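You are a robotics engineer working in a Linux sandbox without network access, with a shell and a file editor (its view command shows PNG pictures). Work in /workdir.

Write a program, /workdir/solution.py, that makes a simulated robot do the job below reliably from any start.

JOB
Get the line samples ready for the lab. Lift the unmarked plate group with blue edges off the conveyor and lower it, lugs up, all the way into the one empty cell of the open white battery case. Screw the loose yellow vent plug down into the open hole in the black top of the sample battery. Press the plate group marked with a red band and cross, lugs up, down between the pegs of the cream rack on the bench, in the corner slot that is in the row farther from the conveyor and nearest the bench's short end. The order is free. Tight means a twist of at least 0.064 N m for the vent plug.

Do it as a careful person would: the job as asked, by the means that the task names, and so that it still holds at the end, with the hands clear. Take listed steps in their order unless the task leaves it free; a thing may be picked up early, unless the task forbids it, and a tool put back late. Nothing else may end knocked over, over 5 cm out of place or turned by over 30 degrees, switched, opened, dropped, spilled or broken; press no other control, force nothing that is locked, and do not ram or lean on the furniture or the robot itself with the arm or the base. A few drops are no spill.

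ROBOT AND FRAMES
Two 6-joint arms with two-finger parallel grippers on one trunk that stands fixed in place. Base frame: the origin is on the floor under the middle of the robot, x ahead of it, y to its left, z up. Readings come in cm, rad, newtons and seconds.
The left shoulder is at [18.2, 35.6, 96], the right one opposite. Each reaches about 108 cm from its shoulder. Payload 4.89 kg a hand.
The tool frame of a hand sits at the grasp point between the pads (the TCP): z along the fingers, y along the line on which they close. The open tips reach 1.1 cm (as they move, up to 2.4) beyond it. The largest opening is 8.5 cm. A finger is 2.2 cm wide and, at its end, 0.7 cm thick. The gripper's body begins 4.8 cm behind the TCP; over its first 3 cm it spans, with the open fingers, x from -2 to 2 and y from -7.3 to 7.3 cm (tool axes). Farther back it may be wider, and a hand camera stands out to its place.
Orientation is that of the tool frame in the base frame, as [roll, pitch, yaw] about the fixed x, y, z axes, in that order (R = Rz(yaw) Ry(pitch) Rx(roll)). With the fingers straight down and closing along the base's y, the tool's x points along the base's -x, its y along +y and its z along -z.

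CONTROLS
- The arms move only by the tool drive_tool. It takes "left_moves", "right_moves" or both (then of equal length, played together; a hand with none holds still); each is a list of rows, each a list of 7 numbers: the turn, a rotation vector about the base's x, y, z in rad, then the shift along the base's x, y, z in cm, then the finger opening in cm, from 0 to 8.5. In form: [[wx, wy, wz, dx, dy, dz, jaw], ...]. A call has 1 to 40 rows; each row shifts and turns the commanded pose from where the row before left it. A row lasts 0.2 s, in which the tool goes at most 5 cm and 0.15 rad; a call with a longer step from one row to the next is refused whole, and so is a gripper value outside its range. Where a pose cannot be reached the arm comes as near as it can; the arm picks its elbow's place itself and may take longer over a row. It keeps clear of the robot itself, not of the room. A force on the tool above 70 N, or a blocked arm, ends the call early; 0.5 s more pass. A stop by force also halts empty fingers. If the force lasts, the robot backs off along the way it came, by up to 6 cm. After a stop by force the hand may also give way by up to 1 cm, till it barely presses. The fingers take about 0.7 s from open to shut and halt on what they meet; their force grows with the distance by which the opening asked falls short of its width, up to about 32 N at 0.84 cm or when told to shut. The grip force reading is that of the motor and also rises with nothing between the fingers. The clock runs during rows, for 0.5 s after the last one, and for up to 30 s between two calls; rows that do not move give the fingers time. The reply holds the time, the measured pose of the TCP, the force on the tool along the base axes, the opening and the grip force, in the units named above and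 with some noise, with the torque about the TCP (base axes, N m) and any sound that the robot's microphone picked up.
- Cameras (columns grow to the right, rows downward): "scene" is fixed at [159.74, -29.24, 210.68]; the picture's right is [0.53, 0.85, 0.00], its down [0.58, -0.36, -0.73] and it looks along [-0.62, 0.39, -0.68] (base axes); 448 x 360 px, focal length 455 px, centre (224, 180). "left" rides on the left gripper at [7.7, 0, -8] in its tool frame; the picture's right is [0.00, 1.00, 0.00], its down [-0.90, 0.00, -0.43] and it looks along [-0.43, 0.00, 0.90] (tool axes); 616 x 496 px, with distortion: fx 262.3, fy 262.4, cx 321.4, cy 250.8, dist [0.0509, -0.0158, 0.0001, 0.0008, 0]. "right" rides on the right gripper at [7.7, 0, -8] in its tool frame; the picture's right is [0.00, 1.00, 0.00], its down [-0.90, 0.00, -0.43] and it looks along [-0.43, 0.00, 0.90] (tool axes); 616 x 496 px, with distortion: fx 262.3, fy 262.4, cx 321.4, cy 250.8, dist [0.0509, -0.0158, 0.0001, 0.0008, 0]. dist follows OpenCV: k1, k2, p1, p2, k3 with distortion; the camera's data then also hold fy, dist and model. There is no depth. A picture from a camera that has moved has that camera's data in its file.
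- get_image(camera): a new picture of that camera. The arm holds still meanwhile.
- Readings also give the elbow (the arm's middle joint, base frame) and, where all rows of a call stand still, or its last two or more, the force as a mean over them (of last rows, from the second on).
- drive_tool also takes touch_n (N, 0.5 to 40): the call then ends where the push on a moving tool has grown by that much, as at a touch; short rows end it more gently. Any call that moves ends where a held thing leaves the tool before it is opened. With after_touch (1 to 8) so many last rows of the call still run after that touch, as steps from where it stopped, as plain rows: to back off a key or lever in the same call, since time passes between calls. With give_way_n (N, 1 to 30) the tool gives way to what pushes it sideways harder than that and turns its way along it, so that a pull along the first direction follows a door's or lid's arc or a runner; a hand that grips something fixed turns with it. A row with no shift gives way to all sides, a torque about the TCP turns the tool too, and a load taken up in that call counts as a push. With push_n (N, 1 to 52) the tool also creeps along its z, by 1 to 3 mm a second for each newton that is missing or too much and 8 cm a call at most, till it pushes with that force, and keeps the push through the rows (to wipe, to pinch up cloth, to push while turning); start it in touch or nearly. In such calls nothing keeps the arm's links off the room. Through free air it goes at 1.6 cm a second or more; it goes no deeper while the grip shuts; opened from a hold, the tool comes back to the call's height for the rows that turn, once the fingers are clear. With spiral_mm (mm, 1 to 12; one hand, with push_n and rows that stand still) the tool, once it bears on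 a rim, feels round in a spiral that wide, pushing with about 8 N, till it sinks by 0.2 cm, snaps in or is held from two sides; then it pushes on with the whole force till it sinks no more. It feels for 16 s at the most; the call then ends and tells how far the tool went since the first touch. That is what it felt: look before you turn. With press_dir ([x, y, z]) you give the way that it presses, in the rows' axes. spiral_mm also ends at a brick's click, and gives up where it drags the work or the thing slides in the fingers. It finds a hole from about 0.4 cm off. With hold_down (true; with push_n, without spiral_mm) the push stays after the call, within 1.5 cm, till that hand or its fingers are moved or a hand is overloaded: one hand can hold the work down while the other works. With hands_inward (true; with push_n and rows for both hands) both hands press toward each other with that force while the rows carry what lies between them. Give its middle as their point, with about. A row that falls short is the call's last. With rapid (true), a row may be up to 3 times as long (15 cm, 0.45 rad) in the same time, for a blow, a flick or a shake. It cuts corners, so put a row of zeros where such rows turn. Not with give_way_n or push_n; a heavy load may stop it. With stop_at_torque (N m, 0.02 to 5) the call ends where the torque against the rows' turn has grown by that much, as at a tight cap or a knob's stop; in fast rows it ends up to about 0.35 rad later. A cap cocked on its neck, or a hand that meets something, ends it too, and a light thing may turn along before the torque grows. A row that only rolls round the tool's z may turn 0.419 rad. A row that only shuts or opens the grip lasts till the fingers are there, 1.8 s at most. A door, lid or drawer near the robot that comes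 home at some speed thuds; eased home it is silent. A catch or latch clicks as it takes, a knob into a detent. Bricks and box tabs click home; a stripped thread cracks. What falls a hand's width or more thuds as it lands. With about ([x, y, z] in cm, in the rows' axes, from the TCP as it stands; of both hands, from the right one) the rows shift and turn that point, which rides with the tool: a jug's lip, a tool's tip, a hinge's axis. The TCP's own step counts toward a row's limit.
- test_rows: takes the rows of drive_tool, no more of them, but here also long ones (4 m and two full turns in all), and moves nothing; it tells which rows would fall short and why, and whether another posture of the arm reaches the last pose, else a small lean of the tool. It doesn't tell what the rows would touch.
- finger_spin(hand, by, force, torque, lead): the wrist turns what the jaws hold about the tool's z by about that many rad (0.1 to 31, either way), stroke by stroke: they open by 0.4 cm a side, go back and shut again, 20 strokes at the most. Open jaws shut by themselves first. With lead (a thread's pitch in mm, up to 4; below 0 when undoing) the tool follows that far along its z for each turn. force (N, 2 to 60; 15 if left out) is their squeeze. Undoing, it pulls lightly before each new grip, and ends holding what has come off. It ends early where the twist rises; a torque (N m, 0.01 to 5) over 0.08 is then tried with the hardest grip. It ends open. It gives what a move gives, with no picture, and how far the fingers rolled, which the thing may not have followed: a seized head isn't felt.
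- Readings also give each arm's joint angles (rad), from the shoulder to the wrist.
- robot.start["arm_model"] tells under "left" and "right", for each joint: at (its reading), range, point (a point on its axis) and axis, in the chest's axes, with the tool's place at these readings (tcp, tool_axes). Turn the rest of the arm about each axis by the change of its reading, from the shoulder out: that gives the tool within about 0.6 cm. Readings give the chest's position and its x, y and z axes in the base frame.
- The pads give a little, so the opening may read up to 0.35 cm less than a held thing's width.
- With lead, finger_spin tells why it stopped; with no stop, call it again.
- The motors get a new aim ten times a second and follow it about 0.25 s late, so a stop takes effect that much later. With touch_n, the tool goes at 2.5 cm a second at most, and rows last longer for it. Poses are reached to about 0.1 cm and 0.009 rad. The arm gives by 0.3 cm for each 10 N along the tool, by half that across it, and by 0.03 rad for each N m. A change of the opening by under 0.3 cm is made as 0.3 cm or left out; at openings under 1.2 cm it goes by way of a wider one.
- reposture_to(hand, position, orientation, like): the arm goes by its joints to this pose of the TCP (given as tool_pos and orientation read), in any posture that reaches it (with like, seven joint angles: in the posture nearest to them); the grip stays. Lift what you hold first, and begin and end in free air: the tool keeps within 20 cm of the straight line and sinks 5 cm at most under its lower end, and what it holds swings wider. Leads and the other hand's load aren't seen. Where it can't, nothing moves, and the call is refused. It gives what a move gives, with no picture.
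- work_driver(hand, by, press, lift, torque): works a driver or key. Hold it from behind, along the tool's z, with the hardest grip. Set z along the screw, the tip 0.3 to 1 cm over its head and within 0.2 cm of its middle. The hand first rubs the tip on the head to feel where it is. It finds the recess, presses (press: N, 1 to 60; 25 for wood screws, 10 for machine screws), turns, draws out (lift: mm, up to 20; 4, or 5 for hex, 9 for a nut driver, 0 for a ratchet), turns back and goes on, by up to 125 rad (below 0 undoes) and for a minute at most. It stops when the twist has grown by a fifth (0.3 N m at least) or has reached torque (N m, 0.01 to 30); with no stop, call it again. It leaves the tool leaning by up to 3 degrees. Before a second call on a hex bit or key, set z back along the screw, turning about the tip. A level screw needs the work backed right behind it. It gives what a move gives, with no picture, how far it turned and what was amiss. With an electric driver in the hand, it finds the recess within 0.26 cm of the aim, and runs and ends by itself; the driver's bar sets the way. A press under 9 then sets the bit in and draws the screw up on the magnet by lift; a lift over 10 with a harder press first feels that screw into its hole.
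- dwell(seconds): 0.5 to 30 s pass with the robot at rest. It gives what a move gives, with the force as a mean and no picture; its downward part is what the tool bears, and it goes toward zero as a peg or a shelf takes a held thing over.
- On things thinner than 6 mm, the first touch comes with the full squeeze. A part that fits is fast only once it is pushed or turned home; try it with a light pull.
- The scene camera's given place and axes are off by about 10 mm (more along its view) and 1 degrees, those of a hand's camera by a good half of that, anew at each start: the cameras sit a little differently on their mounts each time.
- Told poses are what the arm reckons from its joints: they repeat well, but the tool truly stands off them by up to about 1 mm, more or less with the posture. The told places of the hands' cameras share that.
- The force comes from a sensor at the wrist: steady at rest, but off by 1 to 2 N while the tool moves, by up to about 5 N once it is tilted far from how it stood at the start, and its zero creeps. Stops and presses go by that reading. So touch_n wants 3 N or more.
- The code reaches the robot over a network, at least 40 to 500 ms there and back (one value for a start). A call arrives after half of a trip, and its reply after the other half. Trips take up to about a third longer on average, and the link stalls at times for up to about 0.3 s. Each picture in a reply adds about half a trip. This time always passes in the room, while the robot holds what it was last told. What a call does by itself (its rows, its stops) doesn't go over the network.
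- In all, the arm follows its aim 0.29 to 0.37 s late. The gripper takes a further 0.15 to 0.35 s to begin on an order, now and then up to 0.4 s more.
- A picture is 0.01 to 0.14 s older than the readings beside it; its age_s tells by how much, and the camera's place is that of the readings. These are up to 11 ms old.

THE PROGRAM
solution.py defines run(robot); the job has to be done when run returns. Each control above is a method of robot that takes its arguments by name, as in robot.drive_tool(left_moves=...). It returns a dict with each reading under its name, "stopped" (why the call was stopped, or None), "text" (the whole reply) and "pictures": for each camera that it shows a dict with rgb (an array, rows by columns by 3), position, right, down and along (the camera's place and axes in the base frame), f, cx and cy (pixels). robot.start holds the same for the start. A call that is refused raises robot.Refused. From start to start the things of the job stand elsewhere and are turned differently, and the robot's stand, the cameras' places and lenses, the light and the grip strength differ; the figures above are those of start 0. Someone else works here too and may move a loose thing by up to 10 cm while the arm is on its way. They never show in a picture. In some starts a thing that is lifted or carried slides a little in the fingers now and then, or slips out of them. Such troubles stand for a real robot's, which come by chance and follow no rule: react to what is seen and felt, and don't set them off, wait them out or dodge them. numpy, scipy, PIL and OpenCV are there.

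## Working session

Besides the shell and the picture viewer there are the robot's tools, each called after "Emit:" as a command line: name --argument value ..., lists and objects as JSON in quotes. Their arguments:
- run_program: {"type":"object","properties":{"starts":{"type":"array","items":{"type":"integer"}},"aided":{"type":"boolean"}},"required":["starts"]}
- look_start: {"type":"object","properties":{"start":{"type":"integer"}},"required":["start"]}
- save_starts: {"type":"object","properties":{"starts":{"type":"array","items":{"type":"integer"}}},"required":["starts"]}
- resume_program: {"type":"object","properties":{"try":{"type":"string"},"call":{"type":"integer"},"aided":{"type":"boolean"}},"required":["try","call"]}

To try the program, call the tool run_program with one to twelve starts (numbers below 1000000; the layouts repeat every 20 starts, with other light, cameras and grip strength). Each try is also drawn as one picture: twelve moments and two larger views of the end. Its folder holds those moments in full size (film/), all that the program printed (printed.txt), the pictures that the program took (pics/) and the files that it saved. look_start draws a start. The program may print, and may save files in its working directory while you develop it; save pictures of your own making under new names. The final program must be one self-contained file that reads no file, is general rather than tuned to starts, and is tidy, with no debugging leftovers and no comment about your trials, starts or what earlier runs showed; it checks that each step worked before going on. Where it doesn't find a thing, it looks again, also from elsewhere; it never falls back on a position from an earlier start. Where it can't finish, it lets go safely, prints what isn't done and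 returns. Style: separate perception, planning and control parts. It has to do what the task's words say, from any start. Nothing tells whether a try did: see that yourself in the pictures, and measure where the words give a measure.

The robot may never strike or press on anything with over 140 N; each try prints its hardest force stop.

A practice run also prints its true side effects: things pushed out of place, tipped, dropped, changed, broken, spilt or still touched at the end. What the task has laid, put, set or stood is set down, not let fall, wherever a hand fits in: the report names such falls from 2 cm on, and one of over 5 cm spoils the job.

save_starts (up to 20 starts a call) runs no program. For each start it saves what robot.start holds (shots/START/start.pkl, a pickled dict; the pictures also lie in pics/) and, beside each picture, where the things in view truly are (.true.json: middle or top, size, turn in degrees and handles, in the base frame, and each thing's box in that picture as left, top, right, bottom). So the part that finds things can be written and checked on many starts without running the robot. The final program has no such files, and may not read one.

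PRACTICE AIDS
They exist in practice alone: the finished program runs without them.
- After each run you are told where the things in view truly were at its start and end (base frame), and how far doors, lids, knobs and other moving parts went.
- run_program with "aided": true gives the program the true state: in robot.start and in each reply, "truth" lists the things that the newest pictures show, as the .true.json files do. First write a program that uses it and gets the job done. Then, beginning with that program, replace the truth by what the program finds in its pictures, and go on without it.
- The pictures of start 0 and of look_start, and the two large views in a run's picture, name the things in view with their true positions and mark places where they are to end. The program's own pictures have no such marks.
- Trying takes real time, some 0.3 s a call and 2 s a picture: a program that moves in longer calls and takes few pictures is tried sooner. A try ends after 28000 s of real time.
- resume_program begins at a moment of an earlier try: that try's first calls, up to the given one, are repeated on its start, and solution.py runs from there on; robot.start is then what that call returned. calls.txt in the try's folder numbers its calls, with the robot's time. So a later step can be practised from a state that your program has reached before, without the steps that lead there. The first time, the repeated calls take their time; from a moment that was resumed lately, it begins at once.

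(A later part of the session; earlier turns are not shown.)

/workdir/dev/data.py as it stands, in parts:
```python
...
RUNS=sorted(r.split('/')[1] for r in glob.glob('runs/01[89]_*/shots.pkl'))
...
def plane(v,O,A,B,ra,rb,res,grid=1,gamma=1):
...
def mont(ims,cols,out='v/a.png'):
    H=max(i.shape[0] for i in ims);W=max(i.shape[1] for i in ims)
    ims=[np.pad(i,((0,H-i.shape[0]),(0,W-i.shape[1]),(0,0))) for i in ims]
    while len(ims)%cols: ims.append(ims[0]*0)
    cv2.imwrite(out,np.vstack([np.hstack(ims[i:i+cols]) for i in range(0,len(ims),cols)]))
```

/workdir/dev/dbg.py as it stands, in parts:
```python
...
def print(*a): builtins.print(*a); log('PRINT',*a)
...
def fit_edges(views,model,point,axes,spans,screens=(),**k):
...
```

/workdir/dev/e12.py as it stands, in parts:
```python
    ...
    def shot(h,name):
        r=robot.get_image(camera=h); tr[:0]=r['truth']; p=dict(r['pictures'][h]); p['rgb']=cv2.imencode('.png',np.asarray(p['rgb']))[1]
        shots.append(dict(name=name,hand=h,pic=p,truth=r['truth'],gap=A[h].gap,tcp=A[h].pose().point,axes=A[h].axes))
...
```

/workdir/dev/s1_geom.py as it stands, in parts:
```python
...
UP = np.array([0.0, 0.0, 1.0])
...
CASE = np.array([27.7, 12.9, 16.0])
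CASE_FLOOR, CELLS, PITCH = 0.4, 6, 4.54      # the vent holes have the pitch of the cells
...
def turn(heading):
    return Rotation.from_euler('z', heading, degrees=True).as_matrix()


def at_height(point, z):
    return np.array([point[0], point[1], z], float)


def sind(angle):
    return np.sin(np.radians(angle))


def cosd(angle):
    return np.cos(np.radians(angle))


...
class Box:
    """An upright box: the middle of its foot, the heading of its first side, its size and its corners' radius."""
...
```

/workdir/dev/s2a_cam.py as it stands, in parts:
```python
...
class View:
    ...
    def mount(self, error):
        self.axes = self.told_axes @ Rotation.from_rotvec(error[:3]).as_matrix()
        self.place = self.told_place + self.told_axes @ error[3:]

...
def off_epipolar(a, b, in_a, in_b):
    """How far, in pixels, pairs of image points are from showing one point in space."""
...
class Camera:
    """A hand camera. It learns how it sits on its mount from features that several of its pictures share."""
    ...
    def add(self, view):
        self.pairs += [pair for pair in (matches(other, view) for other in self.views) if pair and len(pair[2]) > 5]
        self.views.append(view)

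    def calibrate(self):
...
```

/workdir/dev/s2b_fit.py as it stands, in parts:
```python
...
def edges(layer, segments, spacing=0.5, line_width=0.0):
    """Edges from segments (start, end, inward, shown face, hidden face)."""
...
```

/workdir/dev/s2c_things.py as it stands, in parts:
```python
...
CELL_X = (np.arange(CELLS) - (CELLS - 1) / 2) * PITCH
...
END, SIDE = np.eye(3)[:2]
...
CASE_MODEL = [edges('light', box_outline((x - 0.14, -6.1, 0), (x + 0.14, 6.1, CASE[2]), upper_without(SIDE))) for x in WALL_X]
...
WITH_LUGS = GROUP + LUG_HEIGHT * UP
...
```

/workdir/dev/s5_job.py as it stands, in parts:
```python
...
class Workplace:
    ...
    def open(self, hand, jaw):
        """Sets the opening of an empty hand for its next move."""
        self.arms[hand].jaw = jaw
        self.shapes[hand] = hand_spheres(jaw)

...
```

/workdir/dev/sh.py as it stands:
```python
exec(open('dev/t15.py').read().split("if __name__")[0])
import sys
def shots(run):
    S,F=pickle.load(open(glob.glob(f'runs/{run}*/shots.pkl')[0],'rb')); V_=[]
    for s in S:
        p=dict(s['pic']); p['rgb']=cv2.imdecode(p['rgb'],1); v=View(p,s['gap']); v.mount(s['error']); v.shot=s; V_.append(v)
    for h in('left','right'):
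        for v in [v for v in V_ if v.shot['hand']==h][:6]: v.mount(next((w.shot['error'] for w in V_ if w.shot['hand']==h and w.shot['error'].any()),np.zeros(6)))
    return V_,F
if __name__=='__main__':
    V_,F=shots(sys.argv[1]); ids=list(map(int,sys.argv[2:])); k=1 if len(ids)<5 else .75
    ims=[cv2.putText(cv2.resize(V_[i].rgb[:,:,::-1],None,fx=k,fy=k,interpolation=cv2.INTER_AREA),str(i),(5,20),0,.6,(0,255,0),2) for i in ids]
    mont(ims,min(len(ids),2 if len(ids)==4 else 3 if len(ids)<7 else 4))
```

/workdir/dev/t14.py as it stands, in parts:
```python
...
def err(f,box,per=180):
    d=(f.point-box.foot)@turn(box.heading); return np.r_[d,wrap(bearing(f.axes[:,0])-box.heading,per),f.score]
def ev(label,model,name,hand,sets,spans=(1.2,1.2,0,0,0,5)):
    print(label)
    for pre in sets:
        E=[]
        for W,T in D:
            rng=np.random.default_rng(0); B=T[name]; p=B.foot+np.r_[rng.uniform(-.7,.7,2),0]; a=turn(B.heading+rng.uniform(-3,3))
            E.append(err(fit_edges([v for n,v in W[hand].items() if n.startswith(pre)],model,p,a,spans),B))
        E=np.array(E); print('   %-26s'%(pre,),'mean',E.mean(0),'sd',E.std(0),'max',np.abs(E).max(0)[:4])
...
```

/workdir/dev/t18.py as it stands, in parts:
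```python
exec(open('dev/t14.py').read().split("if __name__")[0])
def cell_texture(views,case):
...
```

```bash
cd /workdir; grep -v 'survey/\|find/fit' runs/020_start1/log.txt | sed 's/  */ /g' | cut -c1-210 | head -190
```

```text
#1 1 l go/reach/move [ 37.93 55. 129.96] 0/0.2 F [0.4 0.7 0.4] T [-0.09 0.08 -0.01] g 8.52 0.1 
#2 3 r go/reach/move [ 49.88 -20.01 135.99] -0/0.1 F [-0.1 -0.5 -0.1] T [ 0.04 -0.02 -0.01] g 8.52 0.0 
#4 6 r go/reach/move [ 48.14 -8.01 130.04] 75/-15.3 F [ 0.9 -0.3 -0.2] T [ 0.02 0.12 -0.02] g 8.52 0.1 
#6 8 r go/reach/move [ 65.93 -6.06 126.04] 45/0.2 F [0.1 0. 0.1] T [-0.03 -0.01 -0.01] g 8.52 0.1 
#8 10 r go/reach/move [ 79.98 -29.96 128.01] -0/14.9 F [ 0.1 -0.2 1.4] T [ 0.01 0.07 -0.02] g 8.52 0.1 
#10 12 r go/reach/move [ 70.07 -36.06 130.01] -60/10.2 F [ 0. -0.7 0.1] T [ 0.1 -0.03 0.02] g 8.52 0.0 
#12 15 r go/reach/move [ 52.01 -15.95 126.94] -115/-10.1 F [ 1.7 -0.5 0.1] T [0.05 0.19 0.05] g 8.52 0.1 
#14 34 r go/reach/move [ 38.03 -39.87 130.01] -0/0.1 F [ 0.7 -0.5 0.1] T [0.06 0.11 0. ] g 8.52 0.0 
#15 37 l go/reach/move [ 51.91 25.87 134.04] 0/-0.2 F [-0.4 0.8 0.5] T [-0.1 -0.04 0. ] g 8.52 0.1 
#17 41 l go/reach/move [ 50.16 14.06 127.9 ] -115/-15.2 F [-0.3 0.9 1.4] T [-0.19 -0.01 -0.01] g 8.52 0.0 
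#19 44 l go/reach/move [ 64. 19.94 126.03] -55/-9.9 F [-0.5 0.1 1.2] T [-0.05 -0.06 0. ] g 8.52 0.1 
#21 48 l go/reach/move [ 65.99 24.13 125.94] 70/-4.8 F [ 0.9 -0.4 -0.3] T [0.05 0.12 0.01] g 8.52 0.1 
#23 50 l go/reach/move [ 75.9 32.01 125.09] 35/24.8 F [-0.2 0.9 0.6] T [-0.15 -0.01 -0.08] g 8.52 0.0 
#25 52 l go/reach/move [ 80.11 45.97 124.03] 0/25.0 F [-0.4 0.2 1.4] T [-0.04 0.01 -0.04] g 8.52 0.0 
#27 59 l go/reach/move [ 37.98 54.93 129.96] -0/0.5 F [-0.4 0.6 0.4] T [-0.08 -0.05 0. ] g 8.52 0.1 
#28 64 r go/reach/move [ 79.54 -1.35 110.28] -2/15.3 F [ 0.4 -0.8 0.8] T [0.1 0.1 0.02] g 8.52 0.1 
#30 67 r go/reach/move [ 81.63 -4.2 110. ] 68/14.9 F [ 0.9 -0.1 0.9] T [0. 0.12 0.02] g 8.52 0.2 
 fit refit/fit [12, 13] [97.9 -2.1 90. ] 45.3 pitch -0.0 moved [-0.08 0.06 0. ] 0.56/0.47/329 
#32 70 r go/reach/move [ 43.57 -1.7 114.53] 112/9.8 F [ 0.3 -0.3 1.3] T [0.03 0.06 0.01] g 8.52 0.0 
#34 73 r go/reach/move [ 43.6 -1.58 114.62] 47/10.2 F [ 0.5 -0.5 0. ] T [0.06 0.07 0.02] g 8.52 0.1 
 fit refit/fit [14, 15] [43.53 -1.65 90. ] 46.0 pitch -0.0 moved [-0.02 -0. 0. ] 0.65/0.54/277 ERR red-cross [-0.01 0.08 0.05] 1.0 tilt 0
#36 75 r go/reach/move [ 43.31 -1.91 110. ] 46/19.9 F [ 0.6 -0.3 1.1] T [0.01 0.12 0.04] g 7.04 0.0 
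 fit refit/fit [16] [43.53 -1.74 90. ] 44.7 pitch -0.0 moved [-0.06 -0.06 0. ] 0.64/0.60/136 ERR red-cross [-0.07 0.02 0.05] -0.3 tilt 0
#38 79 r _run_code/take/move [ 43.35 -1.86 102.03] 46/19.8 F [ 0.9 -1.3 1. ] T [0.14 0.16 0.07] g 7.0 0.0 {'touch_n': 6} 
#39 81 r _run_code/take/grip [ 43.33 -1.85 102.05] 46/19.9 F [ 3.2 -1.6 1.9] T [ 0.02 0.14 -0.06] g 3.8 24.0 
#40 82 r _run_code/lift/move [ 43.35 -1.91 104.98] 46/20.0 F [ 0.2 -0.8 -11.2] T [0.05 0.06 0.02] g 3.8 23.9 
#41 84 r _run_code/lift/move [ 43.34 -1.84 111.93] 46/20.1 F [ 1.4 -1. -11.6] T [0.08 0.22 0.07] g 3.8 23.9 
#42 89 r go/reach/move [ 82.54 -1.59 110.6 ] 45/19.8 F [ 0.5 -0.5 -10.6] T [-0.02 0.16 0.06] g 3.8 23.6 
 fit _run_code/measure_hold [17] [82.84 -1.27 98.68] 45.5 pitch -0.8 moved [ 0.17 -0.03 0.08] 0.81/0.59/205 ERR red-cross [0.01 0.04 0.13] 0.5 tilt 1
#44 91 r enter/reach/move [ 82.5 -1.68 108.35] 45/19.3 F [ 0.7 -0.5 -11.1] T [0.03 0.14 0.05] g 3.8 23.5 
#45 91 r enter/reach/move [ 82.44 -1.69 108.25] 45/18.6 F [ 1.3 -0.9 -11. ] T [0.09 0.22 0.1 ] g 3.8 23.5 
#46 93 r _run_code/enter/feel [ 82.45 -1.69 108.27] 45/18.7 F [ 1.3 -0.7 -10.8] T [0.06 0.22 0.1 ] g 3.8 23.9 
#47 95 r _run_code/enter/shift [ 82.51 -1.75 105.33] 45/18.7 F [ 0.4 -0.2 -10.6] T [-0.02 0.12 0.03] g 3.8 24.1 {'touch_n': 4} 
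#48 98 r _run_module_as_main/_run_code/shift [ 82.53 -1.73 102.87] 45/19.2 F [3.7 0.3 8.3] T [0.15 0.25 0. ] g 3.8 23.4 {'touch_n': 20} 
#49 100 r _run_code/let_go/grip [ 82.49 -1.78 102.87] 45/19.1 F [ 0.7 -0.6 1.2] T [0.06 0.12 0.05] g 5.96 0.0 
#50 102 r _run_code/let_go/shift [ 82.42 -1.69 109.74] 45/18.7 F [ 1.1 -0.3 0.6] T [0.03 0.17 0.03] g 5.96 0.0 
#51 105 r go/reach/move [ 73.18 -24.05 122.46] -24/0.1 F [ 0.6 -0.1 0.2] T [0.01 0.11 0. ] g 5.96 0.0 
#53 108 r go/reach/move [ 72.34 -21.12 122.43] 56/-0.0 F [ 0.7 -0.4 0.3] T [0.06 0.07 0.01] g 5.96 0.1 
 fit refit/fit [18, 19] [ 70.89 -23.12 90. ] 178.8 pitch -0.0 moved [0.02 0.02 0. ] 0.62/0.51/418 ERR dry sampl [0.01 0.02 0.05] -0.2 tilt 0
#55 111 r go/reach/move [ 61.02 -4.94 110.25] 3/9.9 F [ 0.2 -1. 1. ] T [0.16 0.03 0.03] g 5.96 0.0 
#57 114 r go/reach/move [ 63.45 -4. 106.58] 63/4.9 F [0.4 0.2 0.5] T [-0.03 0.06 0.02] g 5.96 0.0 
 fit refit/fit [20, 21] [62.94 -4.93 90. ] 0.0 pitch -0.0 moved [-0.04 -0.04 0. ] 0.89/0.89/48 ERR vent plug [0.04 0.07 0. ] -45.0 tilt 0
#59 116 r go/reach/move [62.92 -5. 98.61] 73/0.0 F [0.7 0. 0.1] T [0. 0.1 0. ] g 4.68 0.0 
 fit refit/fit [22] [62.96 -4.91 90. ] 0.0 pitch -0.0 moved [0.02 0.02 0. ] 0.92/0.92/24 ERR vent plug [0.06 0.09 0. ] -45.0 tilt 0
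#61 119 r _run_code/take/move [62.99 -5. 92.57] 73/0.0 F [ 1.3 -0.5 0.5] T [0.06 0.19 0.01] g 4.68 0.1 {'touch_n': 6} 
#62 121 r _run_code/take/grip [62.99 -5. 92.56] 73/-0.0 F [ 0.9 -0.3 0.5] T [0.02 0.12 0.02] g 2.64 23.8 
#63 123 r _run_code/lift/move [62.87 -4.92 95.58] 73/-0.0 F [ 0.6 -0.2 -0.2] T [ 0.04 0.08 -0.01] g 2.64 23.5 
#64 126 r _run_code/lift/move [ 63.05 -4.91 113.61] 74/0.1 F [ 0.9 0.1 -0.1] T [-0.03 0.14 0. ] g 2.64 23.5 
#65 129 r go/reach/move [ 82.07 -25.68 113.55] 47/0.1 F [0.5 0.4 0.3] T [-0.06 0.07 0. ] g 2.64 23.6 
 fit refit/fit [23] [ 70.93 -23.08 90. ] 178.7 pitch -0.0 moved [-0.04 -0.04 0. ] 0.53/0.36/102 ERR dry sampl [-0.03 -0.02 0.05] -0.3 tilt 0
#67 131 r _run_code/reach/move [ 82.23 -25.63 111.5 ] 47/0.1 F [ 0.1 -0.4 0.6] T [0.07 0.02 0.02] g 2.64 23.6 
#68 134 r _run_module_as_main/_run_code/shift [ 82.2 -25.57 110.3 ] 47/0.1 F [0.9 0.4 0.8] T [0. 0.07 0.02] g 2.64 23.2 {'touch_n': 4} TOUCH
#69 135 r _run_code/screw/grip [ 82.2 -25.57 110.3 ] 47/0.1 F [ 0.7 -0.2 0.5] T [0.01 0.09 0.02] g 2.64 14.6 
#70 139 r _run_code/screw/swing [ 82.24 -25.52 110.26] -23/-0.2 F [ 0.4 2.9 -2.4] T [0.12 0.07 0.01] g 2.64 14.8 
#71 140 r _run_code/screw/feel [ 82.25 -25.53 110.27] -23/-0.3 F [ 0.8 2.6 -2. ] T [0.13 0.08 0.02] g 2.64 15.0 
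#72 143 r _run_code/screw/grip [ 82.25 -25.52 110.27] -23/-0.2 F [ 0.8 -0.5 0.6] T [0.05 0.09 0.02] g 3.68 0.0 
#73 144 r _run_code/screw/feel [ 82.25 -25.52 110.28] -23/-0.2 F [ 0.9 -0.6 0.6] T [0.07 0.09 0.01] g 3.68 0.2 
#74 148 r _run_code/screw/swing [ 82.1 -25.63 110.3 ] 47/-0.3 F [ 0.7 -0.2 -0.5] T [ 0.03 0.07 -0.01] g 3.68 0.1 
#75 150 r _run_code/screw/grip [ 82.13 -25.67 110.32] 47/-0.2 F [ 3.4 -1.7 -0.1] T [-0.02 0. 0.01] g 2.68 14.1 
#76 154 r _run_code/screw/swing [ 82.07 -25.48 110.27] -22/-0.3 F [2.4 5.5 0.7] T [0.15 0.04 0.05] g 2.68 14.5 
#77 156 r _run_code/screw/feel [ 82.07 -25.47 110.28] -22/-0.3 F [2. 5.1 0.8] T [0.11 0.02 0.05] g 2.68 14.0 
#78 158 r _run_code/screw/grip [ 82.08 -25.46 110.27] -22/-0.3 F [ 0.2 -0.2 0.6] T [0.05 0.02 0.02] g 3.72 0.1 
#79 159 r _run_code/screw/feel [ 82.08 -25.46 110.27] -22/-0.3 F [-0.1 -0.3 0.6] T [ 0.04 -0.01 0.01] g 3.72 0.1 
#80 163 r _run_code/screw/swing [ 81.99 -25.8 110.26] 47/0.0 F [ 0.2 -0.4 0.3] T [0.06 0.03 0. ] g 3.72 0.0 
#81 166 r _run_code/screw/grip [ 82.01 -25.81 110.27] 47/0.0 F [ 0.4 -0.3 0.1] T [-0.03 0.04 -0.01] g 2.68 13.8 
#82 170 r _run_code/screw/swing [ 81.92 -25.41 110.22] -22/-0.4 F [-0.8 3.2 0.2] T [0.17 0.04 0.03] g 2.68 14.1 
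#83 171 r _run_code/screw/feel [ 81.93 -25.42 110.24] -22/-0.5 F [-0.3 2.9 0. ] T [0.26 0.08 0.01] g 2.68 14.3 
#84 173 r _run_code/screw/grip [ 81.95 -25.52 110.3 ] -23/-0.2 F [ 0.3 -0.3 0. ] T [0.04 0.02 0.02] g 3.72 0.1 
#85 174 r _run_code/screw/feel [ 81.95 -25.52 110.3 ] -23/-0.2 F [ 0.2 -0.4 0.1] T [0.06 0.01 0.01] g 3.72 0.0 
#86 178 r _run_code/screw/swing [ 81.95 -25.83 110.31] 47/-0.2 F [ 1.3 -0.2 0.1] T [0.02 0.18 0. ] g 3.72 0.1 
#87 180 r _run_code/screw/grip [ 81.97 -25.84 110.32] 47/-0.2 F [ 1. -0.5 0.7] T [0.03 0.12 0.01] g 2.68 14.8 
#88 184 r _run_code/screw/swing [ 81.91 -25.38 110.25] -22/-0.2 F [1.2 2.8 0.6] T [0.09 0.1 0.22] g 2.64 14.0 
#89 186 r _run_code/screw/feel [ 81.91 -25.38 110.25] -23/-0.2 F [1.3 3.2 0.6] T [0.04 0.12 0.1 ] g 2.68 13.7 
#90 187 r _run_code/screw/grip [ 81.87 -25.47 110.26] -23/-0.2 F [ 0.5 -0.3 0.1] T [0.04 0.06 0. ] g 3.72 0.0 
#91 189 r _run_code/screw/feel [ 81.87 -25.47 110.27] -23/-0.2 F [ 0.3 -0.3 0.2] T [0.03 0.04 0. ] g 3.72 0.1 
#92 193 r _run_code/screw/swing [ 81.93 -25.79 110.29] 47/-0.2 F [ 0.6 -0.3 0.4] T [ 0.04 0.07 -0.01] g 3.72 0.1 
#93 195 r _run_code/screw/grip [ 81.97 -25.82 110.31] 47/-0.2 F [ 0.9 -0.7 0.5] T [0.05 0.11 0.02] g 2.68 14.2 
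#94 200 r _run_code/screw/swing [ 81.91 -25.4 110.34] -22/-0.2 F [1.5 2.4 0.5] T [0.07 0.04 0.23] g 2.68 13.9 
#95 201 r _run_code/screw/feel [ 81.91 -25.4 110.34] -23/-0.2 F [2. 2.6 0.5] T [0.03 0.06 0.11] g 2.68 14.1 
#96 202 r _run_code/screw/grip [ 81.91 -25.46 110.34] -23/-0.2 F [ 0.7 -0.2 0.3] T [0.02 0.09 0. ] g 3.72 0.1 
#97 204 r _run_code/screw/feel [ 81.91 -25.46 110.34] -23/-0.2 F [ 0.7 -0.3 0.6] T [0.03 0.09 0. ] g 3.72 0.1 
#98 208 r _run_code/screw/swing [ 81.96 -25.83 110.26] 47/-0.2 F [ 1. -0.3 1. ] T [ 0.04 0.12 -0.01] g 3.72 0.0 
#99 210 r _run_code/screw/grip [ 81.98 -25.85 110.31] 47/-0.2 F [ 0.6 -0.8 0.8] T [0.05 0.05 0.03] g 2.68 14.2 
#100 214 r _run_code/screw/swing [ 81.88 -25.39 110.32] -22/-0.3 F [0.6 4.1 0.7] T [0.02 0.12 0.24] g 2.68 13.7 
#101 215 r _run_code/screw/feel [ 81.88 -25.39 110.32] -23/-0.3 F [1. 4. 0.9] T [0.04 0.1 0.11] g 2.68 13.7 
#102 217 r _run_code/screw/grip [ 81.89 -25.37 110.32] -23/-0.2 F [ 0.8 -0.3 0.8] T [0.03 0.11 0.01] g 3.72 0.0 
#103 218 r _run_code/screw/feel [ 81.89 -25.37 110.32] -23/-0.2 F [ 0.8 -0.2 0.5] T [0.02 0.1 0.01] g 3.72 0.0 
#104 223 r _run_code/screw/swing [ 81.87 -25.97 110.36] 47/-0.1 F [ 0. -0.4 0.6] T [ 0.05 -0.02 0. ] g 3.72 0.1 
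#105 225 r _run_code/screw/grip [ 81.86 -25.96 110.36] 47/-0.1 F [ 0.3 -0.4 0.8] T [0.05 0.04 0.01] g 2.68 14.5 
#106 229 r _run_code/screw/swing [ 81.8 -25.33 110.32] -22/-0.2 F [2.8 2.8 0.5] T [0.15 0.03 0.2 ] g 2.68 13.4 
#107 230 r _run_code/screw/feel [ 81.79 -25.34 110.32] -23/-0.2 F [2.4 2.4 0.4] T [0.1 0.11 0.09] g 2.68 14.0 
#108 232 r _run_code/screw/grip [ 81.73 -25.43 110.33] -23/-0.2 F [ 1. -0.3 0.2] T [0.04 0.12 0. ] g 3.72 0.1 
#109 234 r _run_code/screw/feel [ 81.72 -25.43 110.33] -23/-0.2 F [ 0.9 -0.2 -0.1] T [0.02 0.11 0.01] g 3.72 0.0 
#110 238 r _run_code/screw/swing [ 81.84 -26.01 110.34] 47/-0.1 F [0.7 0. 0.7] T [-0.02 0.1 0. ] g 3.72 0.0 
#111 240 r _run_code/screw/grip [ 81.88 -25.93 110.37] 47/0.2 F [2.1 1.9 2.9] T [-0.03 -0.05 -0.01] g 2.68 14.3 
#112 244 r _run_code/screw/swing [ 81.78 -25.35 110.33] -22/-0.2 F [1.5 2.9 0.8] T [0. 0.06 0.2 ] g 2.68 14.1 
#113 245 r _run_code/screw/feel [ 81.78 -25.34 110.33] -23/-0.2 F [1.8 3.3 0.6] T [-0.07 0.1 0.08] g 2.68 13.9 
#114 247 r _run_code/screw/grip [ 81.75 -25.45 110.33] -23/-0.2 F [ 0.7 -0.6 0.7] T [0.09 0.1 0.01] g 3.72 0.1 
#115 248 r _run_code/screw/feel [ 81.75 -25.45 110.33] -23/-0.2 F [ 0.6 -0.4 0.9] T [0.06 0.09 0.01] g 3.72 0.1 
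#116 252 r _run_code/screw/swing [ 81.89 -25.95 110.33] 47/-0.1 F [ 0. -0.7 0.4] T [ 0.11 -0.03 0.01] g 3.72 0.1 
#117 254 r _run_code/screw/grip [ 81.87 -25.93 110.33] 47/-0.1 F [ 0.1 -0.5 0.2] T [0.07 0.01 0.02] g 2.68 14.4 
#118 258 r _run_code/screw/swing [ 81.81 -25.36 110.34] -22/-0.2 F [-0.1 3.1 0.6] T [0.17 0.05 0.24] g 2.68 13.8 
#119 259 r _run_code/screw/feel [ 81.81 -25.35 110.34] -23/-0.2 F [0.2 3.4 0.7] T [0.19 0.07 0.11] g 2.68 13.8 
#120 262 r _run_code/screw/grip [ 81.81 -25.35 110.35] -23/-0.2 F [ 0.6 -0.8 0.6] T [0.11 0.06 0.01] g 3.72 0.0 
#121 263 r _run_code/screw/feel [ 81.81 -25.35 110.34] -23/-0.2 F [ 0.4 -0.8 0.6] T [0.1 0.04 0. ] g 3.72 0.1 
#122 267 r _run_code/screw/swing [ 81.8 -25.99 110.31] 47/-0.1 F [ 0.5 -0.5 0.7] T [0.06 0.09 0.02] g 3.72 0.0 
#123 269 r _run_code/screw/grip [ 81.83 -26.02 110.33] 47/-0.1 F [ 0.6 -0.3 0.4] T [0.01 0.08 0.02] g 2.68 14.3 
#124 274 r _run_code/screw/swing [ 81.68 -25.29 110.3 ] -22/-0.2 F [1.2 1.2 0.5] T [0.13 0.11 0.18] g 2.68 14.5 
#125 275 r _run_code/screw/feel [ 81.68 -25.29 110.31] -22/-0.2 F [0.9 1.1 0.5] T [0.21 0.05 0.13] g 2.68 14.0 
#126 277 r _run_code/screw/grip [ 81.68 -25.42 110.33] -23/-0.3 F [ 0.7 -0.6 0.5] T [0.08 0.09 0. ] g 3.72 0.0 
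#127 278 r _run_code/screw/feel [ 81.68 -25.42 110.34] -23/-0.3 F [ 0.5 -0.6 0.5] T [0.07 0.07 0.01] g 3.72 0.1 
#128 279 r _run_code/let_go/grip [ 81.68 -25.42 110.33] -23/-0.3 F [ 0.2 -0.6 0.6] T [0.07 0.03 0.01] g 3.72 0.1 
#129 280 r _run_code/let_go/shift [ 81.67 -25.41 114.26] -23/-0.3 F [ 0.6 -0.6 -0.1] T [0.07 0.08 0. ] g 3.72 0.0 
#130 284 r go/reach/move [ 38.08 -40. 130.06] -0/0.2 F [ 0.6 -0.3 0.4] T [ 0.05 0.09 -0.01] g 3.72 0.0 
#131 288 l go/reach/move [ 71.77 12.71 120.4 ] -43/0.0 F [-0.2 -0.1 0.8] T [ 0.01 -0.02 0.01] g 8.52 0.0 
#133 292 l go/reach/move [ 72.29 15.25 120.34] 22/-0.1 F [0.2 1.1 0.5] T [-0.15 0.04 0.01] g 8.52 0.2 
 fit refit/fit [24, 25] [69.87 14.44 90. ] 45.3 pitch -0.0 moved [-0.06 0.08 0. ] 0.39/0.00/540 ERR empty bat [ 0. -0.24 0. ] 0.3 tilt 0
#135 296 l go/reach/move [ 49.42 21.68 138.01] 12/0.3 F [ 0.8 -0.6 -0.1] T [ 0.1 0.12 -0.02] g 8.52 0.1 
#137 301 l go/reach/move [ 47.55 9.65 132.07] -103/-15.1 F [0. 0.9 1.1] T [-0.18 0.03 -0.02] g 8.52 0.1 
#139 303 l go/reach/move [ 61.48 15.67 130.03] -43/-10.1 F [-0.1 0.7 0.4] T [-0.09 -0.01 0.03] g 8.52 0.1 
#141 308 l go/reach/move [ 63.51 19.72 130.01] 82/-4.9 F [0.1 0. 0.2] T [0. 0.03 0.01] g 8.52 0.1 
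#143 310 l go/reach/move [ 73.48 27.65 129.03] 47/24.6 F [-0.3 0.1 1. ] T [-0.08 0. -0.04] g 8.52 0.0 
#145 312 l go/reach/move [ 77.55 41.68 127.99] 12/25.3 F [0.6 0.1 0.6] T [-0.03 0.08 -0.01] g 8.52 0.2 
#147 319 l go/reach/move [ 71.57 12.44 120.29] -49/-0.0 F [0.7 0.2 1. ] T [-0.02 0.11 0.01] g 8.52 0.0 
#149 322 l go/reach/move [ 72.45 15.19 120.46] 16/-0.3 F [0.7 0.1 1. ] T [-0.01 0.09 0. ] g 8.52 0.0 
 fit refit/fit [32, 33] [69.79 14.49 90. ] 45.1 pitch -0.0 moved [-0.08 0.16 0. ] 0.37/0.00/518 ERR empty bat [-0.02 -0.15 0. ] 0.1 tilt 0
#151 327 l go/reach/move [ 49.49 30.26 137.94] -18/0.2 F [0.9 0.9 0.1] T [-0.15 0.11 0. ] g 8.52 0.1 
#153 331 l go/reach/move [ 47.46 18.38 132.01] -133/-15.0 F [-0.1 1.8 1.2] T [-0.31 0.02 -0.06] g 8.52 0.1 
#155 334 l go/reach/move [ 61.51 24.32 130.04] -73/-10.0 F [-0.3 0.4 0.6] T [-0.09 -0.04 0. ] g 8.52 0.0 
#157 339 l go/reach/move [ 63.45 28.3 130.09] 52/-4.9 F [ 0. -0.3 0.1] T [ 0.03 -0.02 0.01] g 8.52 0.1 
#159 341 l go/reach/move [ 73.54 36.34 128.93] 17/24.9 F [0.8 0.2 0.9] T [-0.05 0.14 0. ] g 8.52 0.1 
#161 343 l go/reach/move [ 77.47 50.29 128.03] -18/24.9 F [0.5 0.7 1. ] T [-0.08 0.08 -0.05] g 8.52 0.1 
#163 351 l go/reach/move [ 72.19 13.01 120.36] -31/0.1 F [0.6 0.8 0.6] T [-0.1 0.09 0.01] g 8.52 0.2 
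#165 354 l go/reach/move [ 72.06 15.87 120.43] 33/-0.2 F [ 0.9 -0.1 0.3] T [0.03 0.13 0. ] g 8.52 0.0 
 fit refit/fit [40, 41] [69.87 14.44 90. ] 45.2 pitch -0.0 moved [-0.02 0.12 0. ] 0.49/0.00/536 ERR empty bat [ 0. -0.24 0. ] 0.2 tilt 0
#167 357 l go/reach/move [100.87 52.24 113.76] 15/40.1 F [-0.7 1.7 1.6] T [-0.23 0.01 -0.17] g 8.52 0.0 
#169 359 l go/reach/move [101.47 48.86 112.89] 40/45.0 F [-0.1 2.3 1.3] T [-0.33 0.07 -0.2 ] g 8.52 0.1 
 fit refit/fit [42, 43] [107.78 54.04 92. ] 44.0 pitch -0.0 moved [-0.24 0.04 0. ] 0.82/0.81/301 ERR plate gro [ 0.16 -0.24 0.05] -1.0 tilt 0
#171 361 l go/reach/move [104.44 50.73 110.23] 44/52.2 F [-0.4 2. 2.6] T [-0.39 0.16 -0.21] g 7.04 0.1 
 fit refit/fit [44] [107.4 54.05 92. ] 46.2 pitch -0.0 moved [-0.25 0.28 0. ] 0.79/0.72/107 ERR plate gro [-0.1 0.04 0.05] 1.2 tilt 0
#173 364 l _run_code/take/move [107.06 53.47 105.16] 44/52.2 F [0.1 1.2 2.6] T [-0.32 0.19 -0.1 ] g 7.04 0.1 {'touch_n': 6} 
#174 366 l _run_code/take/grip [107.09 53.47 105.23] 44/52.1 F [-2.7 3.2 4.4] T [-0.33 0.18 -0.22] g 3.84 23.5 
#175 368 l _run_code/lift/move [106.15 52.38 108.81] 44/51.5 F [ -1.5 2.7 -10.1] T [-0.27 0.23 -0.07] g 3.8 24.3 
#176 371 l _run_code/lift/move [100.44 46.98 122.65] 44/52.3 F [ -0.2 2.5 -10.3] T [-0.44 0.16 -0.23] g 3.8 23.5 
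#177 375 l go/reach/move [ 70.76 16.45 121.71] -45/51.8 F [ 1.7 -0.5 -12.7] T [ 0.07 0.13 -0.08] g 3.8 23.9 
#178 376 l go/reach/move [ 70.91 16.68 121.7 ] -45/52.1 F [ 1. -0.7 -12.8] T [0.1 0.05 0.01] g 3.8 23.5 
#179 379 r go/reach/move [ 62.29 10.61 132.77] 32/25.0 F [ 0.9 -1.6 2.2] T [0.15 0.23 0.11] g 8.52 0.0 
#181 382 r go/reach/move [ 67.53 7.08 128.82] 67/30.1 F [ 1.4 -0.4 1.3] T [-0.02 0.21 0.1 ] g 8.52 0.0 
 fit line_up/measure_hold [45, 46, 47] [ 71.18 16.42 108.04] -44.7 pitch 1.9 moved [-0.47 -0.07 -0.46] 0.70/0.67/307 ERR plate gro [ 0.01 -0.08 -0.21] 0.3 tilt 2
 fit refit/fit [45, 46] [69.71 14.59 90. ] 44.9 pitch -0.0 moved [-0. 0.22 0. ] 0.83/0.74/323 ERR empty bat [ 0.01 -0.01 0. ] -0.1 tilt 0
#184 384 l enter/reach/move [ 70.92 16.67 120.45] -45/54.2 F [ 1.2 0.5 -12.6] T [ 0.01 0.09 -0.1 ] g 3.8 24.0 
#185 385 l _run_code/enter/feel [ 70.91 16.65 120.45] -45/54.1 F [ 1.2 0.5 -12.5] T [ 0.01 0.1 -0.1 ] g 3.8 23.5 
#186 388 l _run_code/enter/shift [ 70.91 16.69 117.49] -45/54.1 F [ 1.3 0.4 -11.7] T [ 0.11 0.16 -0.11] g 3.8 23.6 {'touch_n': 4} 
#187 392 l _run_module_as_main/_run_code/shift [ 70.91 16.66 108.86] -45/54.1 F [ 1.4 -0.2 -12.5] T [ 0.06 0.11 -0.09] g 3.8 23.7 {'touch_n': 10} 
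PRINT the second hand cannot reach the lug
```

```bash
cd /workdir; ls runs/020_start1 runs/020_start1/film; cat runs/020_start1/printed.txt | head -30; tail -5 runs/020_start1/calls.txt | cut -c1-200; cat dev/t15.py
```

```text
runs/020_start1:
calls.txt
film
film.png
log.txt
pics
printed.txt
shots.pkl
solution.py

runs/020_start1/film:
00_0s.png
01_34s.png
02_67s.png
03_84s.png
04_101s.png
05_123s.png
06_158s.png
07_193s.png
08_229s.png
09_274s.png
10_339s.png
11_392s.png
the second hand cannot reach the lug
183 382.3 s get_image
184 383.7 s drive_tool
185 384.8 s dwell
186 387.6 s drive_tool
187 391.9 s drive_tool
exec(open('dev/data.py').read())
def overlay(v,model,point,axes,c,size,layer=None,out=500):
    c=v.project(c); k=out/size; M=np.array([[k,0,out/2-c[0]*k],[0,k,out/2-c[1]*k]])
    src=v.rgb[:,:,::-1] if layer is None else cv2.cvtColor((v.layer(layer).clip(0,1)*255).astype(np.uint8),cv2.COLOR_GRAY2BGR)
    im=cv2.warpAffine(np.ascontiguousarray(src),M,(out,out),flags=cv2.INTER_CUBIC)
    for part,col in zip(model,[(0,255,0),(0,0,255),(255,255,0),(0,255,255)]):
        w=point+part.points@axes.T; t=v.place-w; f=np.einsum('nkj,nj->nk',part.faces@axes.T,t)/np.linalg.norm(t,axis=1)[:,None]
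        flat=(part.faces[:,0]==-part.faces[:,1]).all(1); sh=(f[:,0]>.25*flat)&(f[:,1]<0)
        for p in v.project(w[sh]): cv2.circle(im,tuple(np.round((M@[*p,1])*4).astype(int)),4,col,-1,shift=2)
    return im
if __name__=='__main__':
  ims=[]
  for r in ('018_start7','019_start9','019_start0'):
    W,T=load(r); B=T['blue']; v=W['left']['blue0']; s=262/np.linalg.norm(B.point(0,0,7)-v.place)*27
    for l in (None,'violet'): ims.append(overlay(v,BLUE_GROUP_MODEL,B.foot,turn(45),B.point(-2,0,7.5),s,l,560))
  mont(ims[::2]+ims[1::2],3)
```

```bash
cd /workdir; cat > dev/t23.py <<'E'
exec(open('dev/sh.py').read().split("if __name__=='__main__':\n    V_")[0])
V_,F=shots('020_start1')
t=[t for t in V_[24].shot['truth'] if t['name']=='empty battery case'][0]; B=Box(at_height(t['centre'],90),45,CASE)
ims=[]
for i in (24,25):
    ims.append(plane(V_[i],B.top,U,V,(-15,15),(-8,8),0.025,grid=0))
mont(ims,1)
print(V_[24].shot['error'],V_[40].shot['error'],V_[45].shot['error'])
E
python dev/t23.py
```

```text
[-0.    0.01 -0.   -0.11  0.02  0.85] [-0.    0.   -0.    0.09 -0.05  0.86] [ 0.01  0.01 -0.   -0.24  0.54  0.02]
```

View /workdir/v/a.png

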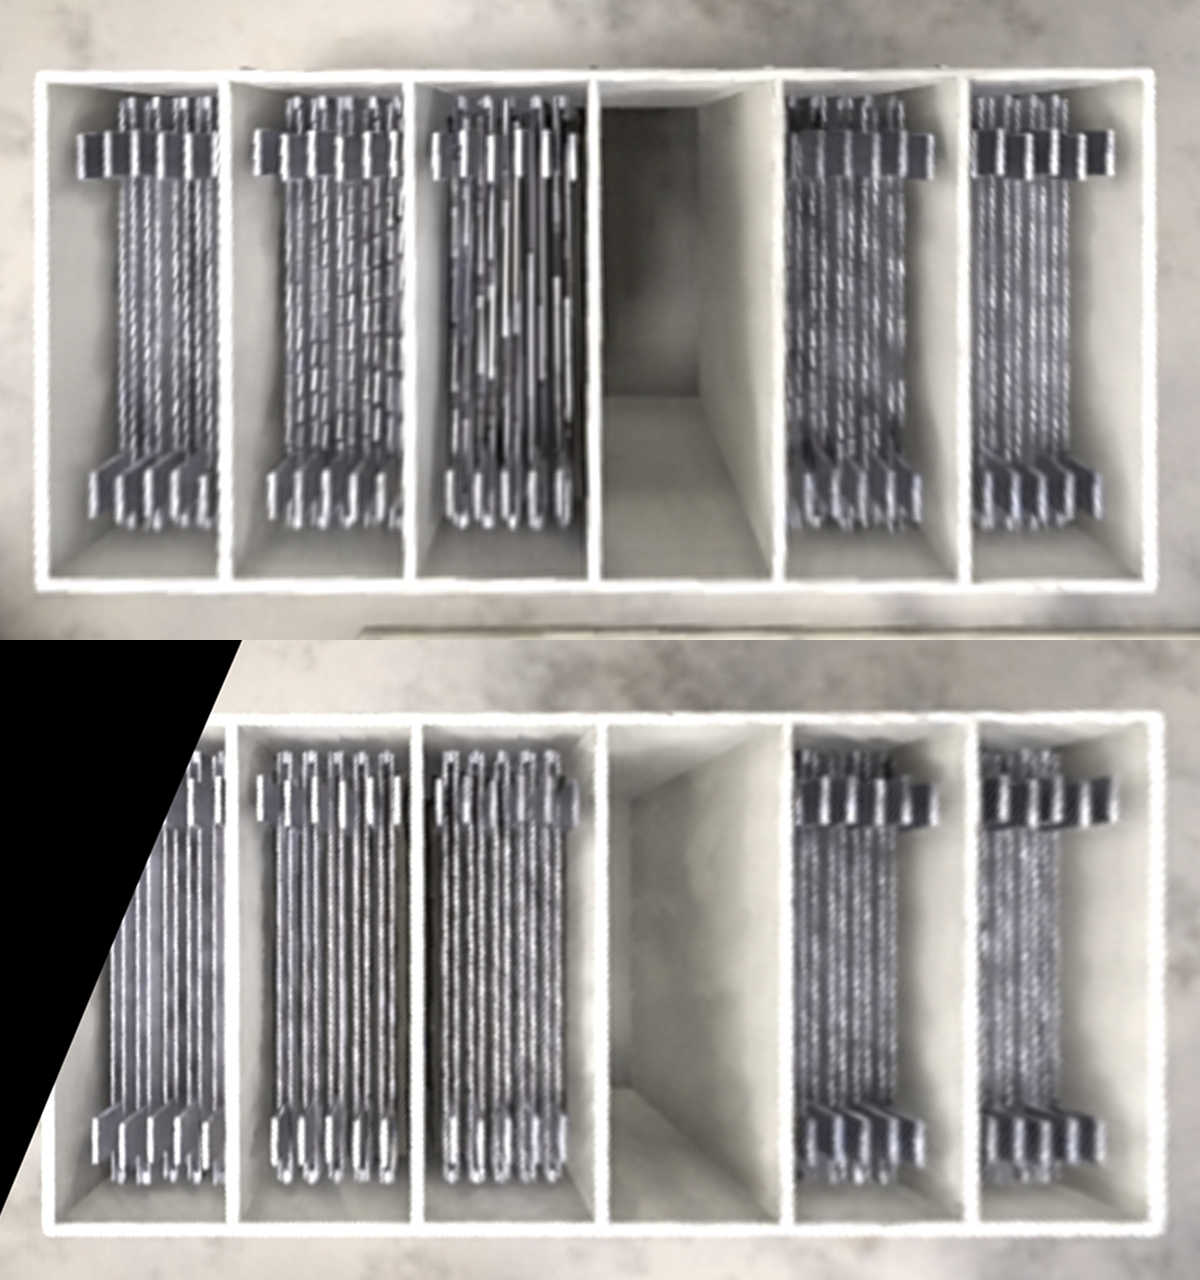

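```bash
cd /workdir; cat > dev/t24.py <<'E'
exec(open('dev/t14.py').read().split("if __name__")[0])
exec("import sys\n"+open('dev/sh.py').read().split("import sys")[1].split("if __name__")[0])
def wall(a,b,out,ang):
    a,b=np.array(a,float),np.array(b,float); n=cosd(ang)*out; u=sind(ang)*UP
    return [(a,b,out,n+u,n-u)],[(a+s*.14*out,b+s*.14*out,-s*out-UP,UP,s*n+u) for s in(-1,1)]
def model(ang,w=0.9,sc=1.005):
    X=np.r_[CELL_X-PITCH/2,CELL_X[-1]+PITCH/2]*sc
    W=[wall((x,-6.1,16),(x,6.1,16),END,ang) for x in X]; S=[wall((-13.5,y,16),(13.5,y,16),SIDE,ang) for y in(-6.3,6.3)]
    return [m for G in(W,S) for m in([edges('light',[s for w_ in G for s in w_[0]],line_width=w)] if ang>1 else [])+([edges('light',[s for w_ in G for s in w_[1]])] if ang<89 else [])]
if __name__=='__main__':
    V_,F=shots('020_start1'); t=[t for t in V_[24].shot['truth'] if t['name']=='empty battery case'][0]; B=Box(at_height(t['centre'],90),45,CASE)
    for name,M in (('step',CASE_MODEL),('line',model(89.5)),('30',model(30)),('45',model(45)),('45w.5',model(45,.5))):
        ev(name,M,'case','left',[('s',),('case',)]); ev(name,M,'case','right',[('s',),('case',)])
        for ids in([24,25],[32,33],[40,41],[45,46]): print('      ',ids,err(fit_edges([V_[i] for i in ids],M,B.foot+[.5,.3,0],turn(47),(1.3,1.3,0,0,0,6),[Box(np.array([71.18,16.42,108.04]),-45,WITH_LUGS)] if ids[0]==45 else []),B))
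    for W,T in D: print({k:(np.degrees(v[:3]).round(2),v[3:].round(2)) for k,v in T['E'].items() if 'left' in k})
E
python dev/t24.py
```

```text
step
   ('s',)                     mean [-0.04 -0.05  0.   -0.    0.74] sd [0.11 0.06 0.   0.08 0.08] max [0.26 0.18 0.   0.1 ]
   ('case',)                  mean [-0.05 -0.03  0.   -0.04  0.76] sd [0.1  0.04 0.   0.08 0.07] max [0.23 0.1  0.   0.1 ]
step
   ('s',)                     mean [-0.04 -0.02  0.    0.08  0.83] sd [0.07 0.09 0.   0.05 0.04] max [0.19 0.18 0.   0.21]
   ('case',)                  mean [-0.03 -0.    0.   -0.    0.72] sd [0.05 0.09 0.   0.13 0.09] max [0.11 0.16 0.   0.25]
       [24, 25] [-0.1  -0.23  0.    0.22  0.36]
       [32, 33] [-0.   -0.25  0.    0.69  0.37]
       [40, 41] [-0.   -0.24  0.    0.22  0.48]
       [45, 46] [ 0.   -0.    0.   -0.16  0.84]
line
   ('s',)                     mean [-0.07 -0.02  0.   -0.06  0.86] sd [0.12 0.05 0.   0.07 0.03] max [0.3 0.1 0.  0.1]
   ('case',)                  mean [-0.07 -0.03  0.   -0.    0.87] sd [0.1  0.04 0.   0.08 0.04] max [0.26 0.1  0.   0.1 ]
line
   ('s',)                     mean [-0.27 -0.12  0.    0.02  0.82] sd [0.13 0.11 0.   0.1  0.03] max [0.47 0.31 0.   0.25]
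   ('case',)                  mean [-0.15  0.01  0.    0.08  0.79] sd [0.07 0.07 0.   0.05 0.06] max [0.27 0.16 0.   0.21]
       [24, 25] [-0.11 -0.33  0.    0.03  0.76]
       [32, 33] [-0.14 -0.27  0.    0.03  0.78]
       [40, 41] [-0.08 -0.2   0.    0.03  0.83]
       [45, 46] [-0.1  -0.08  0.   -0.25  0.84]
30
   ('s',)                     mean [-0.05 -0.04  0.   -0.06  0.81] sd [0.11 0.05 0.   0.07 0.05] max [0.26 0.14 0.   0.1 ]
   ('case',)                  mean [-0.05 -0.04  0.    0.06  0.84] sd [0.11 0.05 0.   0.   0.05] max [0.26 0.14 0.   0.06]
30
   ('s',)                     mean [-0.07 -0.11  0.   -0.02  0.85] sd [0.06 0.12 0.   0.08 0.03] max [0.2  0.33 0.   0.1 ]
   ('case',)                  mean [-0.08  0.01  0.    0.04  0.83] sd [0.05 0.07 0.   0.09 0.04] max [0.15 0.16 0.   0.21]
       [24, 25] [-0.07 -0.33  0.    0.03  0.67]
       [32, 33] [-0.08 -0.27  0.    0.03  0.69]
       [40, 41] [-0.02 -0.21  0.    0.03  0.72]
       [45, 46] [-0.06 -0.08  0.   -0.25  0.85]
45
   ('s',)                     mean [-0.07 -0.02  0.   -0.1   0.85] sd [0.12 0.04 0.   0.08 0.04] max [0.3  0.1  0.   0.25]
   ('case',)                  mean [-0.07 -0.03  0.   -0.    0.87] sd [0.1  0.04 0.   0.08 0.04] max [0.26 0.1  0.   0.1 ]
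45
   ('s',)                     mean [-0.13 -0.11  0.    0.04  0.84] sd [0.08 0.11 0.   0.05 0.03] max [0.28 0.31 0.   0.1 ]
   ('case',)                  mean [-0.09  0.01  0.    0.08  0.82] sd [0.05 0.07 0.   0.05 0.04] max [0.15 0.16 0.   0.21]
       [24, 25] [-0.11 -0.33  0.    0.03  0.76]
       [32, 33] [-0.14 -0.27  0.    0.03  0.78]
       [40, 41] [-0.08 -0.2   0.    0.03  0.83]
       [45, 46] [-0.1  -0.08  0.   -0.25  0.84]
45w.5
   ('s',)                     mean [-0.06 -0.02  0.   -0.08  0.84] sd [0.12 0.04 0.   0.05 0.04] max [0.3 0.1 0.  0.1]
   ('case',)                  mean [-0.07 -0.04  0.   -0.02  0.86] sd [0.1  0.05 0.   0.08 0.04] max [0.26 0.14 0.   0.1 ]
45w.5
   ('s',)                     mean [-0.12 -0.09  0.    0.02  0.83] sd [0.08 0.1  0.   0.07 0.03] max [0.28 0.27 0.   0.1 ]
   ('case',)                  mean [-0.08 -0.01  0.   -0.02  0.8 ] sd [0.05 0.07 0.   0.08 0.05] max [0.15 0.12 0.   0.1 ]
       [24, 25] [-0.11 -0.33  0.    0.03  0.73]
       [32, 33] [-0.1  -0.27  0.    0.12  0.76]
       [40, 41] [-0.06 -0.22  0.    0.03  0.82]
       [45, 46] [-0.06 -0.06  0.   -0.25  0.81]
{('left', 'survey'): (array([ 0.6 ,  0.23, -0.48]), array([ 0.01,  0.26, -0.26])), 'left': (array([ 0.61,  0.24, -0.49]), array([-0.01,  0.26, -0.25]))}
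{('left', 'survey'): (array([-0.46,  0.01, -0.11]), array([-0.22, -0.14,  0.49])), 'left': (array([-0.45,  0.  , -0.11]), array([-0.21, -0.18,  0.58]))}
{('left', 'survey'): (array([-0.52, -0.13,  0.16]), array([ 0.43, -0.13, -0.95])), 'left': (array([-0.55, -0.15,  0.13]), array([ 0.46, -0.18, -0.89]))}
{('left', 'survey'): (array([-0.34,  0.23,  0.08]), array([-0.37,  0.41,  0.16])), 'left': (array([-0.31,  0.17,  0.08]), array([-0.3 ,  0.42,  0.18]))}
{('left', 'survey'): (array([-0.04, -0.04, -0.17]), array([-0.16, -0.08,  0.71])), 'left': (array([-0.06, -0.02, -0.15]), array([-0.17, -0.13,  0.74]))}
{('left', 'survey'): (array([ 0.21,  0.17, -0.09]), array([-0.16,  0.21,  1.04])), 'left': (array([ 0.23,  0.17, -0.11]), array([-0.14,  0.2 ,  1.12]))}
{('left', 'survey'): (array([-0.03,  0.32,  0.11]), array([ 0.06,  0.08, -0.56])), 'left': (array([-0.  ,  0.31,  0.05]), array([ 0.09,  0.1 , -0.57]))}
{('left', 'survey'): (array([0.08, 0.07, 0.1 ]), array([ 0.64, -0.19,  1.02])), 'left': (array([0.08, 0.04, 0.07]), array([ 0.71, -0.18,  0.93]))}
```

```bash
cd /workdir; cat > dev/t25.py <<'E'
exec(open('dev/t14.py').read().split("if __name__")[0])
for (W,T),r in zip(D,RUNS):
  for h in('left','right'):
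    c=Camera(); [c.add(v) for n,v in W[h].items()]; c.calibrate(); e0=c.error
    def mis(x,free):
        for v in c.views: v.mount(x[:6])
        def g(p):
            q=p.copy(); r2=(q[:,:2]**2).sum(1,keepdims=True); q[:,:2]=q[:,:2]*(1+x[6]*free+x[9]*free*r2)+x[7:9]*free; return q
        return np.concatenate([off_epipolar(a,b,g(p),g(q))*w for a,b,p,q,w in c.pairs]+[.3*x[:6]/c.SPREAD,.3*x[6:]/.01])
    o=[]
    for free in(0,1):
        s=least_squares(mis,np.r_[e0,0,0,0,0],args=(free,),loss='cauchy',f_scale=.3,x_scale=np.r_[c.SPREAD,.01,.01,.01,.01]); o.append(s)
    print(r,h,len(s.fun),'cost %.1f %.1f'%(o[0].cost,o[1].cost),'med %.2f'%np.median(np.abs(s.fun)),'f,cx,cy,k1 %',100*s.x[6:],'dpos',s.x[3:6]-e0[3:])
E
python dev/t25.py
```

```text
018_start7 left 937 cost 62.1 61.8 med 0.26 f,cx,cy,k1 % [-0.22  0.02 -0.25  0.01] dpos [-0.01  0.06 -0.1 ]
018_start7 right 2039 cost 130.1 130.0 med 0.24 f,cx,cy,k1 % [-0.07 -0.01 -0.03 -0.04] dpos [ 0.    0.01 -0.04]
018_start8 left 855 cost 57.2 56.9 med 0.30 f,cx,cy,k1 % [-0.2  -0.22 -0.28  0.05] dpos [ 0.06  0.03 -0.12]
018_start8 right 1255 cost 96.1 95.6 med 0.28 f,cx,cy,k1 % [ 0.34 -0.02  0.04 -0.05] dpos [ 0.02 -0.02  0.13]
019_start0 left 1126 cost 82.8 82.5 med 0.29 f,cx,cy,k1 % [-0.23 -0.19 -0.17  0.14] dpos [ 0.05  0.02 -0.1 ]
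019_start0 right 1789 cost 111.8 111.0 med 0.22 f,cx,cy,k1 % [ 0.18  0.15  0.1  -0.11] dpos [-0.03 -0.    0.05]
019_start13 left 1167 cost 77.7 77.3 med 0.25 f,cx,cy,k1 % [-0.09 -0.09 -0.3   0.08] dpos [ 0.03  0.03 -0.06]
019_start13 right 1396 cost 91.3 90.6 med 0.23 f,cx,cy,k1 % [-0.02 -0.21 -0.01  0.01] dpos [ 0.03 -0.01  0.  ]
019_start15 left 918 cost 68.4 68.3 med 0.31 f,cx,cy,k1 % [-0.15 -0.05 -0.09 -0.04] dpos [ 0.01  0.02 -0.08]
019_start15 right 2053 cost 105.8 105.1 med 0.18 f,cx,cy,k1 % [-0.06 -0.05 -0.29  0.04] dpos [ 0.01  0.02 -0.04]
019_start2 left 896 cost 64.1 63.6 med 0.33 f,cx,cy,k1 % [-0.27 -0.19 -0.44  0.19] dpos [ 0.03  0.04 -0.1 ]
019_start2 right 1410 cost 104.9 104.5 med 0.30 f,cx,cy,k1 % [ 0.1   0.18  0.11 -0.1 ] dpos [-0.05  0.01  0.02]
019_start3 left 1053 cost 79.6 79.1 med 0.31 f,cx,cy,k1 % [-0.15 -0.07 -0.27 -0.11] dpos [ 0.01  0.05 -0.09]
019_start3 right 2270 cost 112.5 110.9 med 0.17 f,cx,cy,k1 % [-0.08 -0.16 -0.17 -0.03] dpos [ 0.04  0.03 -0.06]
019_start9 left 762 cost 56.0 55.7 med 0.30 f,cx,cy,k1 % [-0.43  0.05 -0.27 -0.04] dpos [-0.01  0.07 -0.24]
019_start9 right 1769 cost 128.3 128.1 med 0.24 f,cx,cy,k1 % [-0.05 -0.09 -0.1   0.08] dpos [ 0.01  0.01 -0.01]
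```

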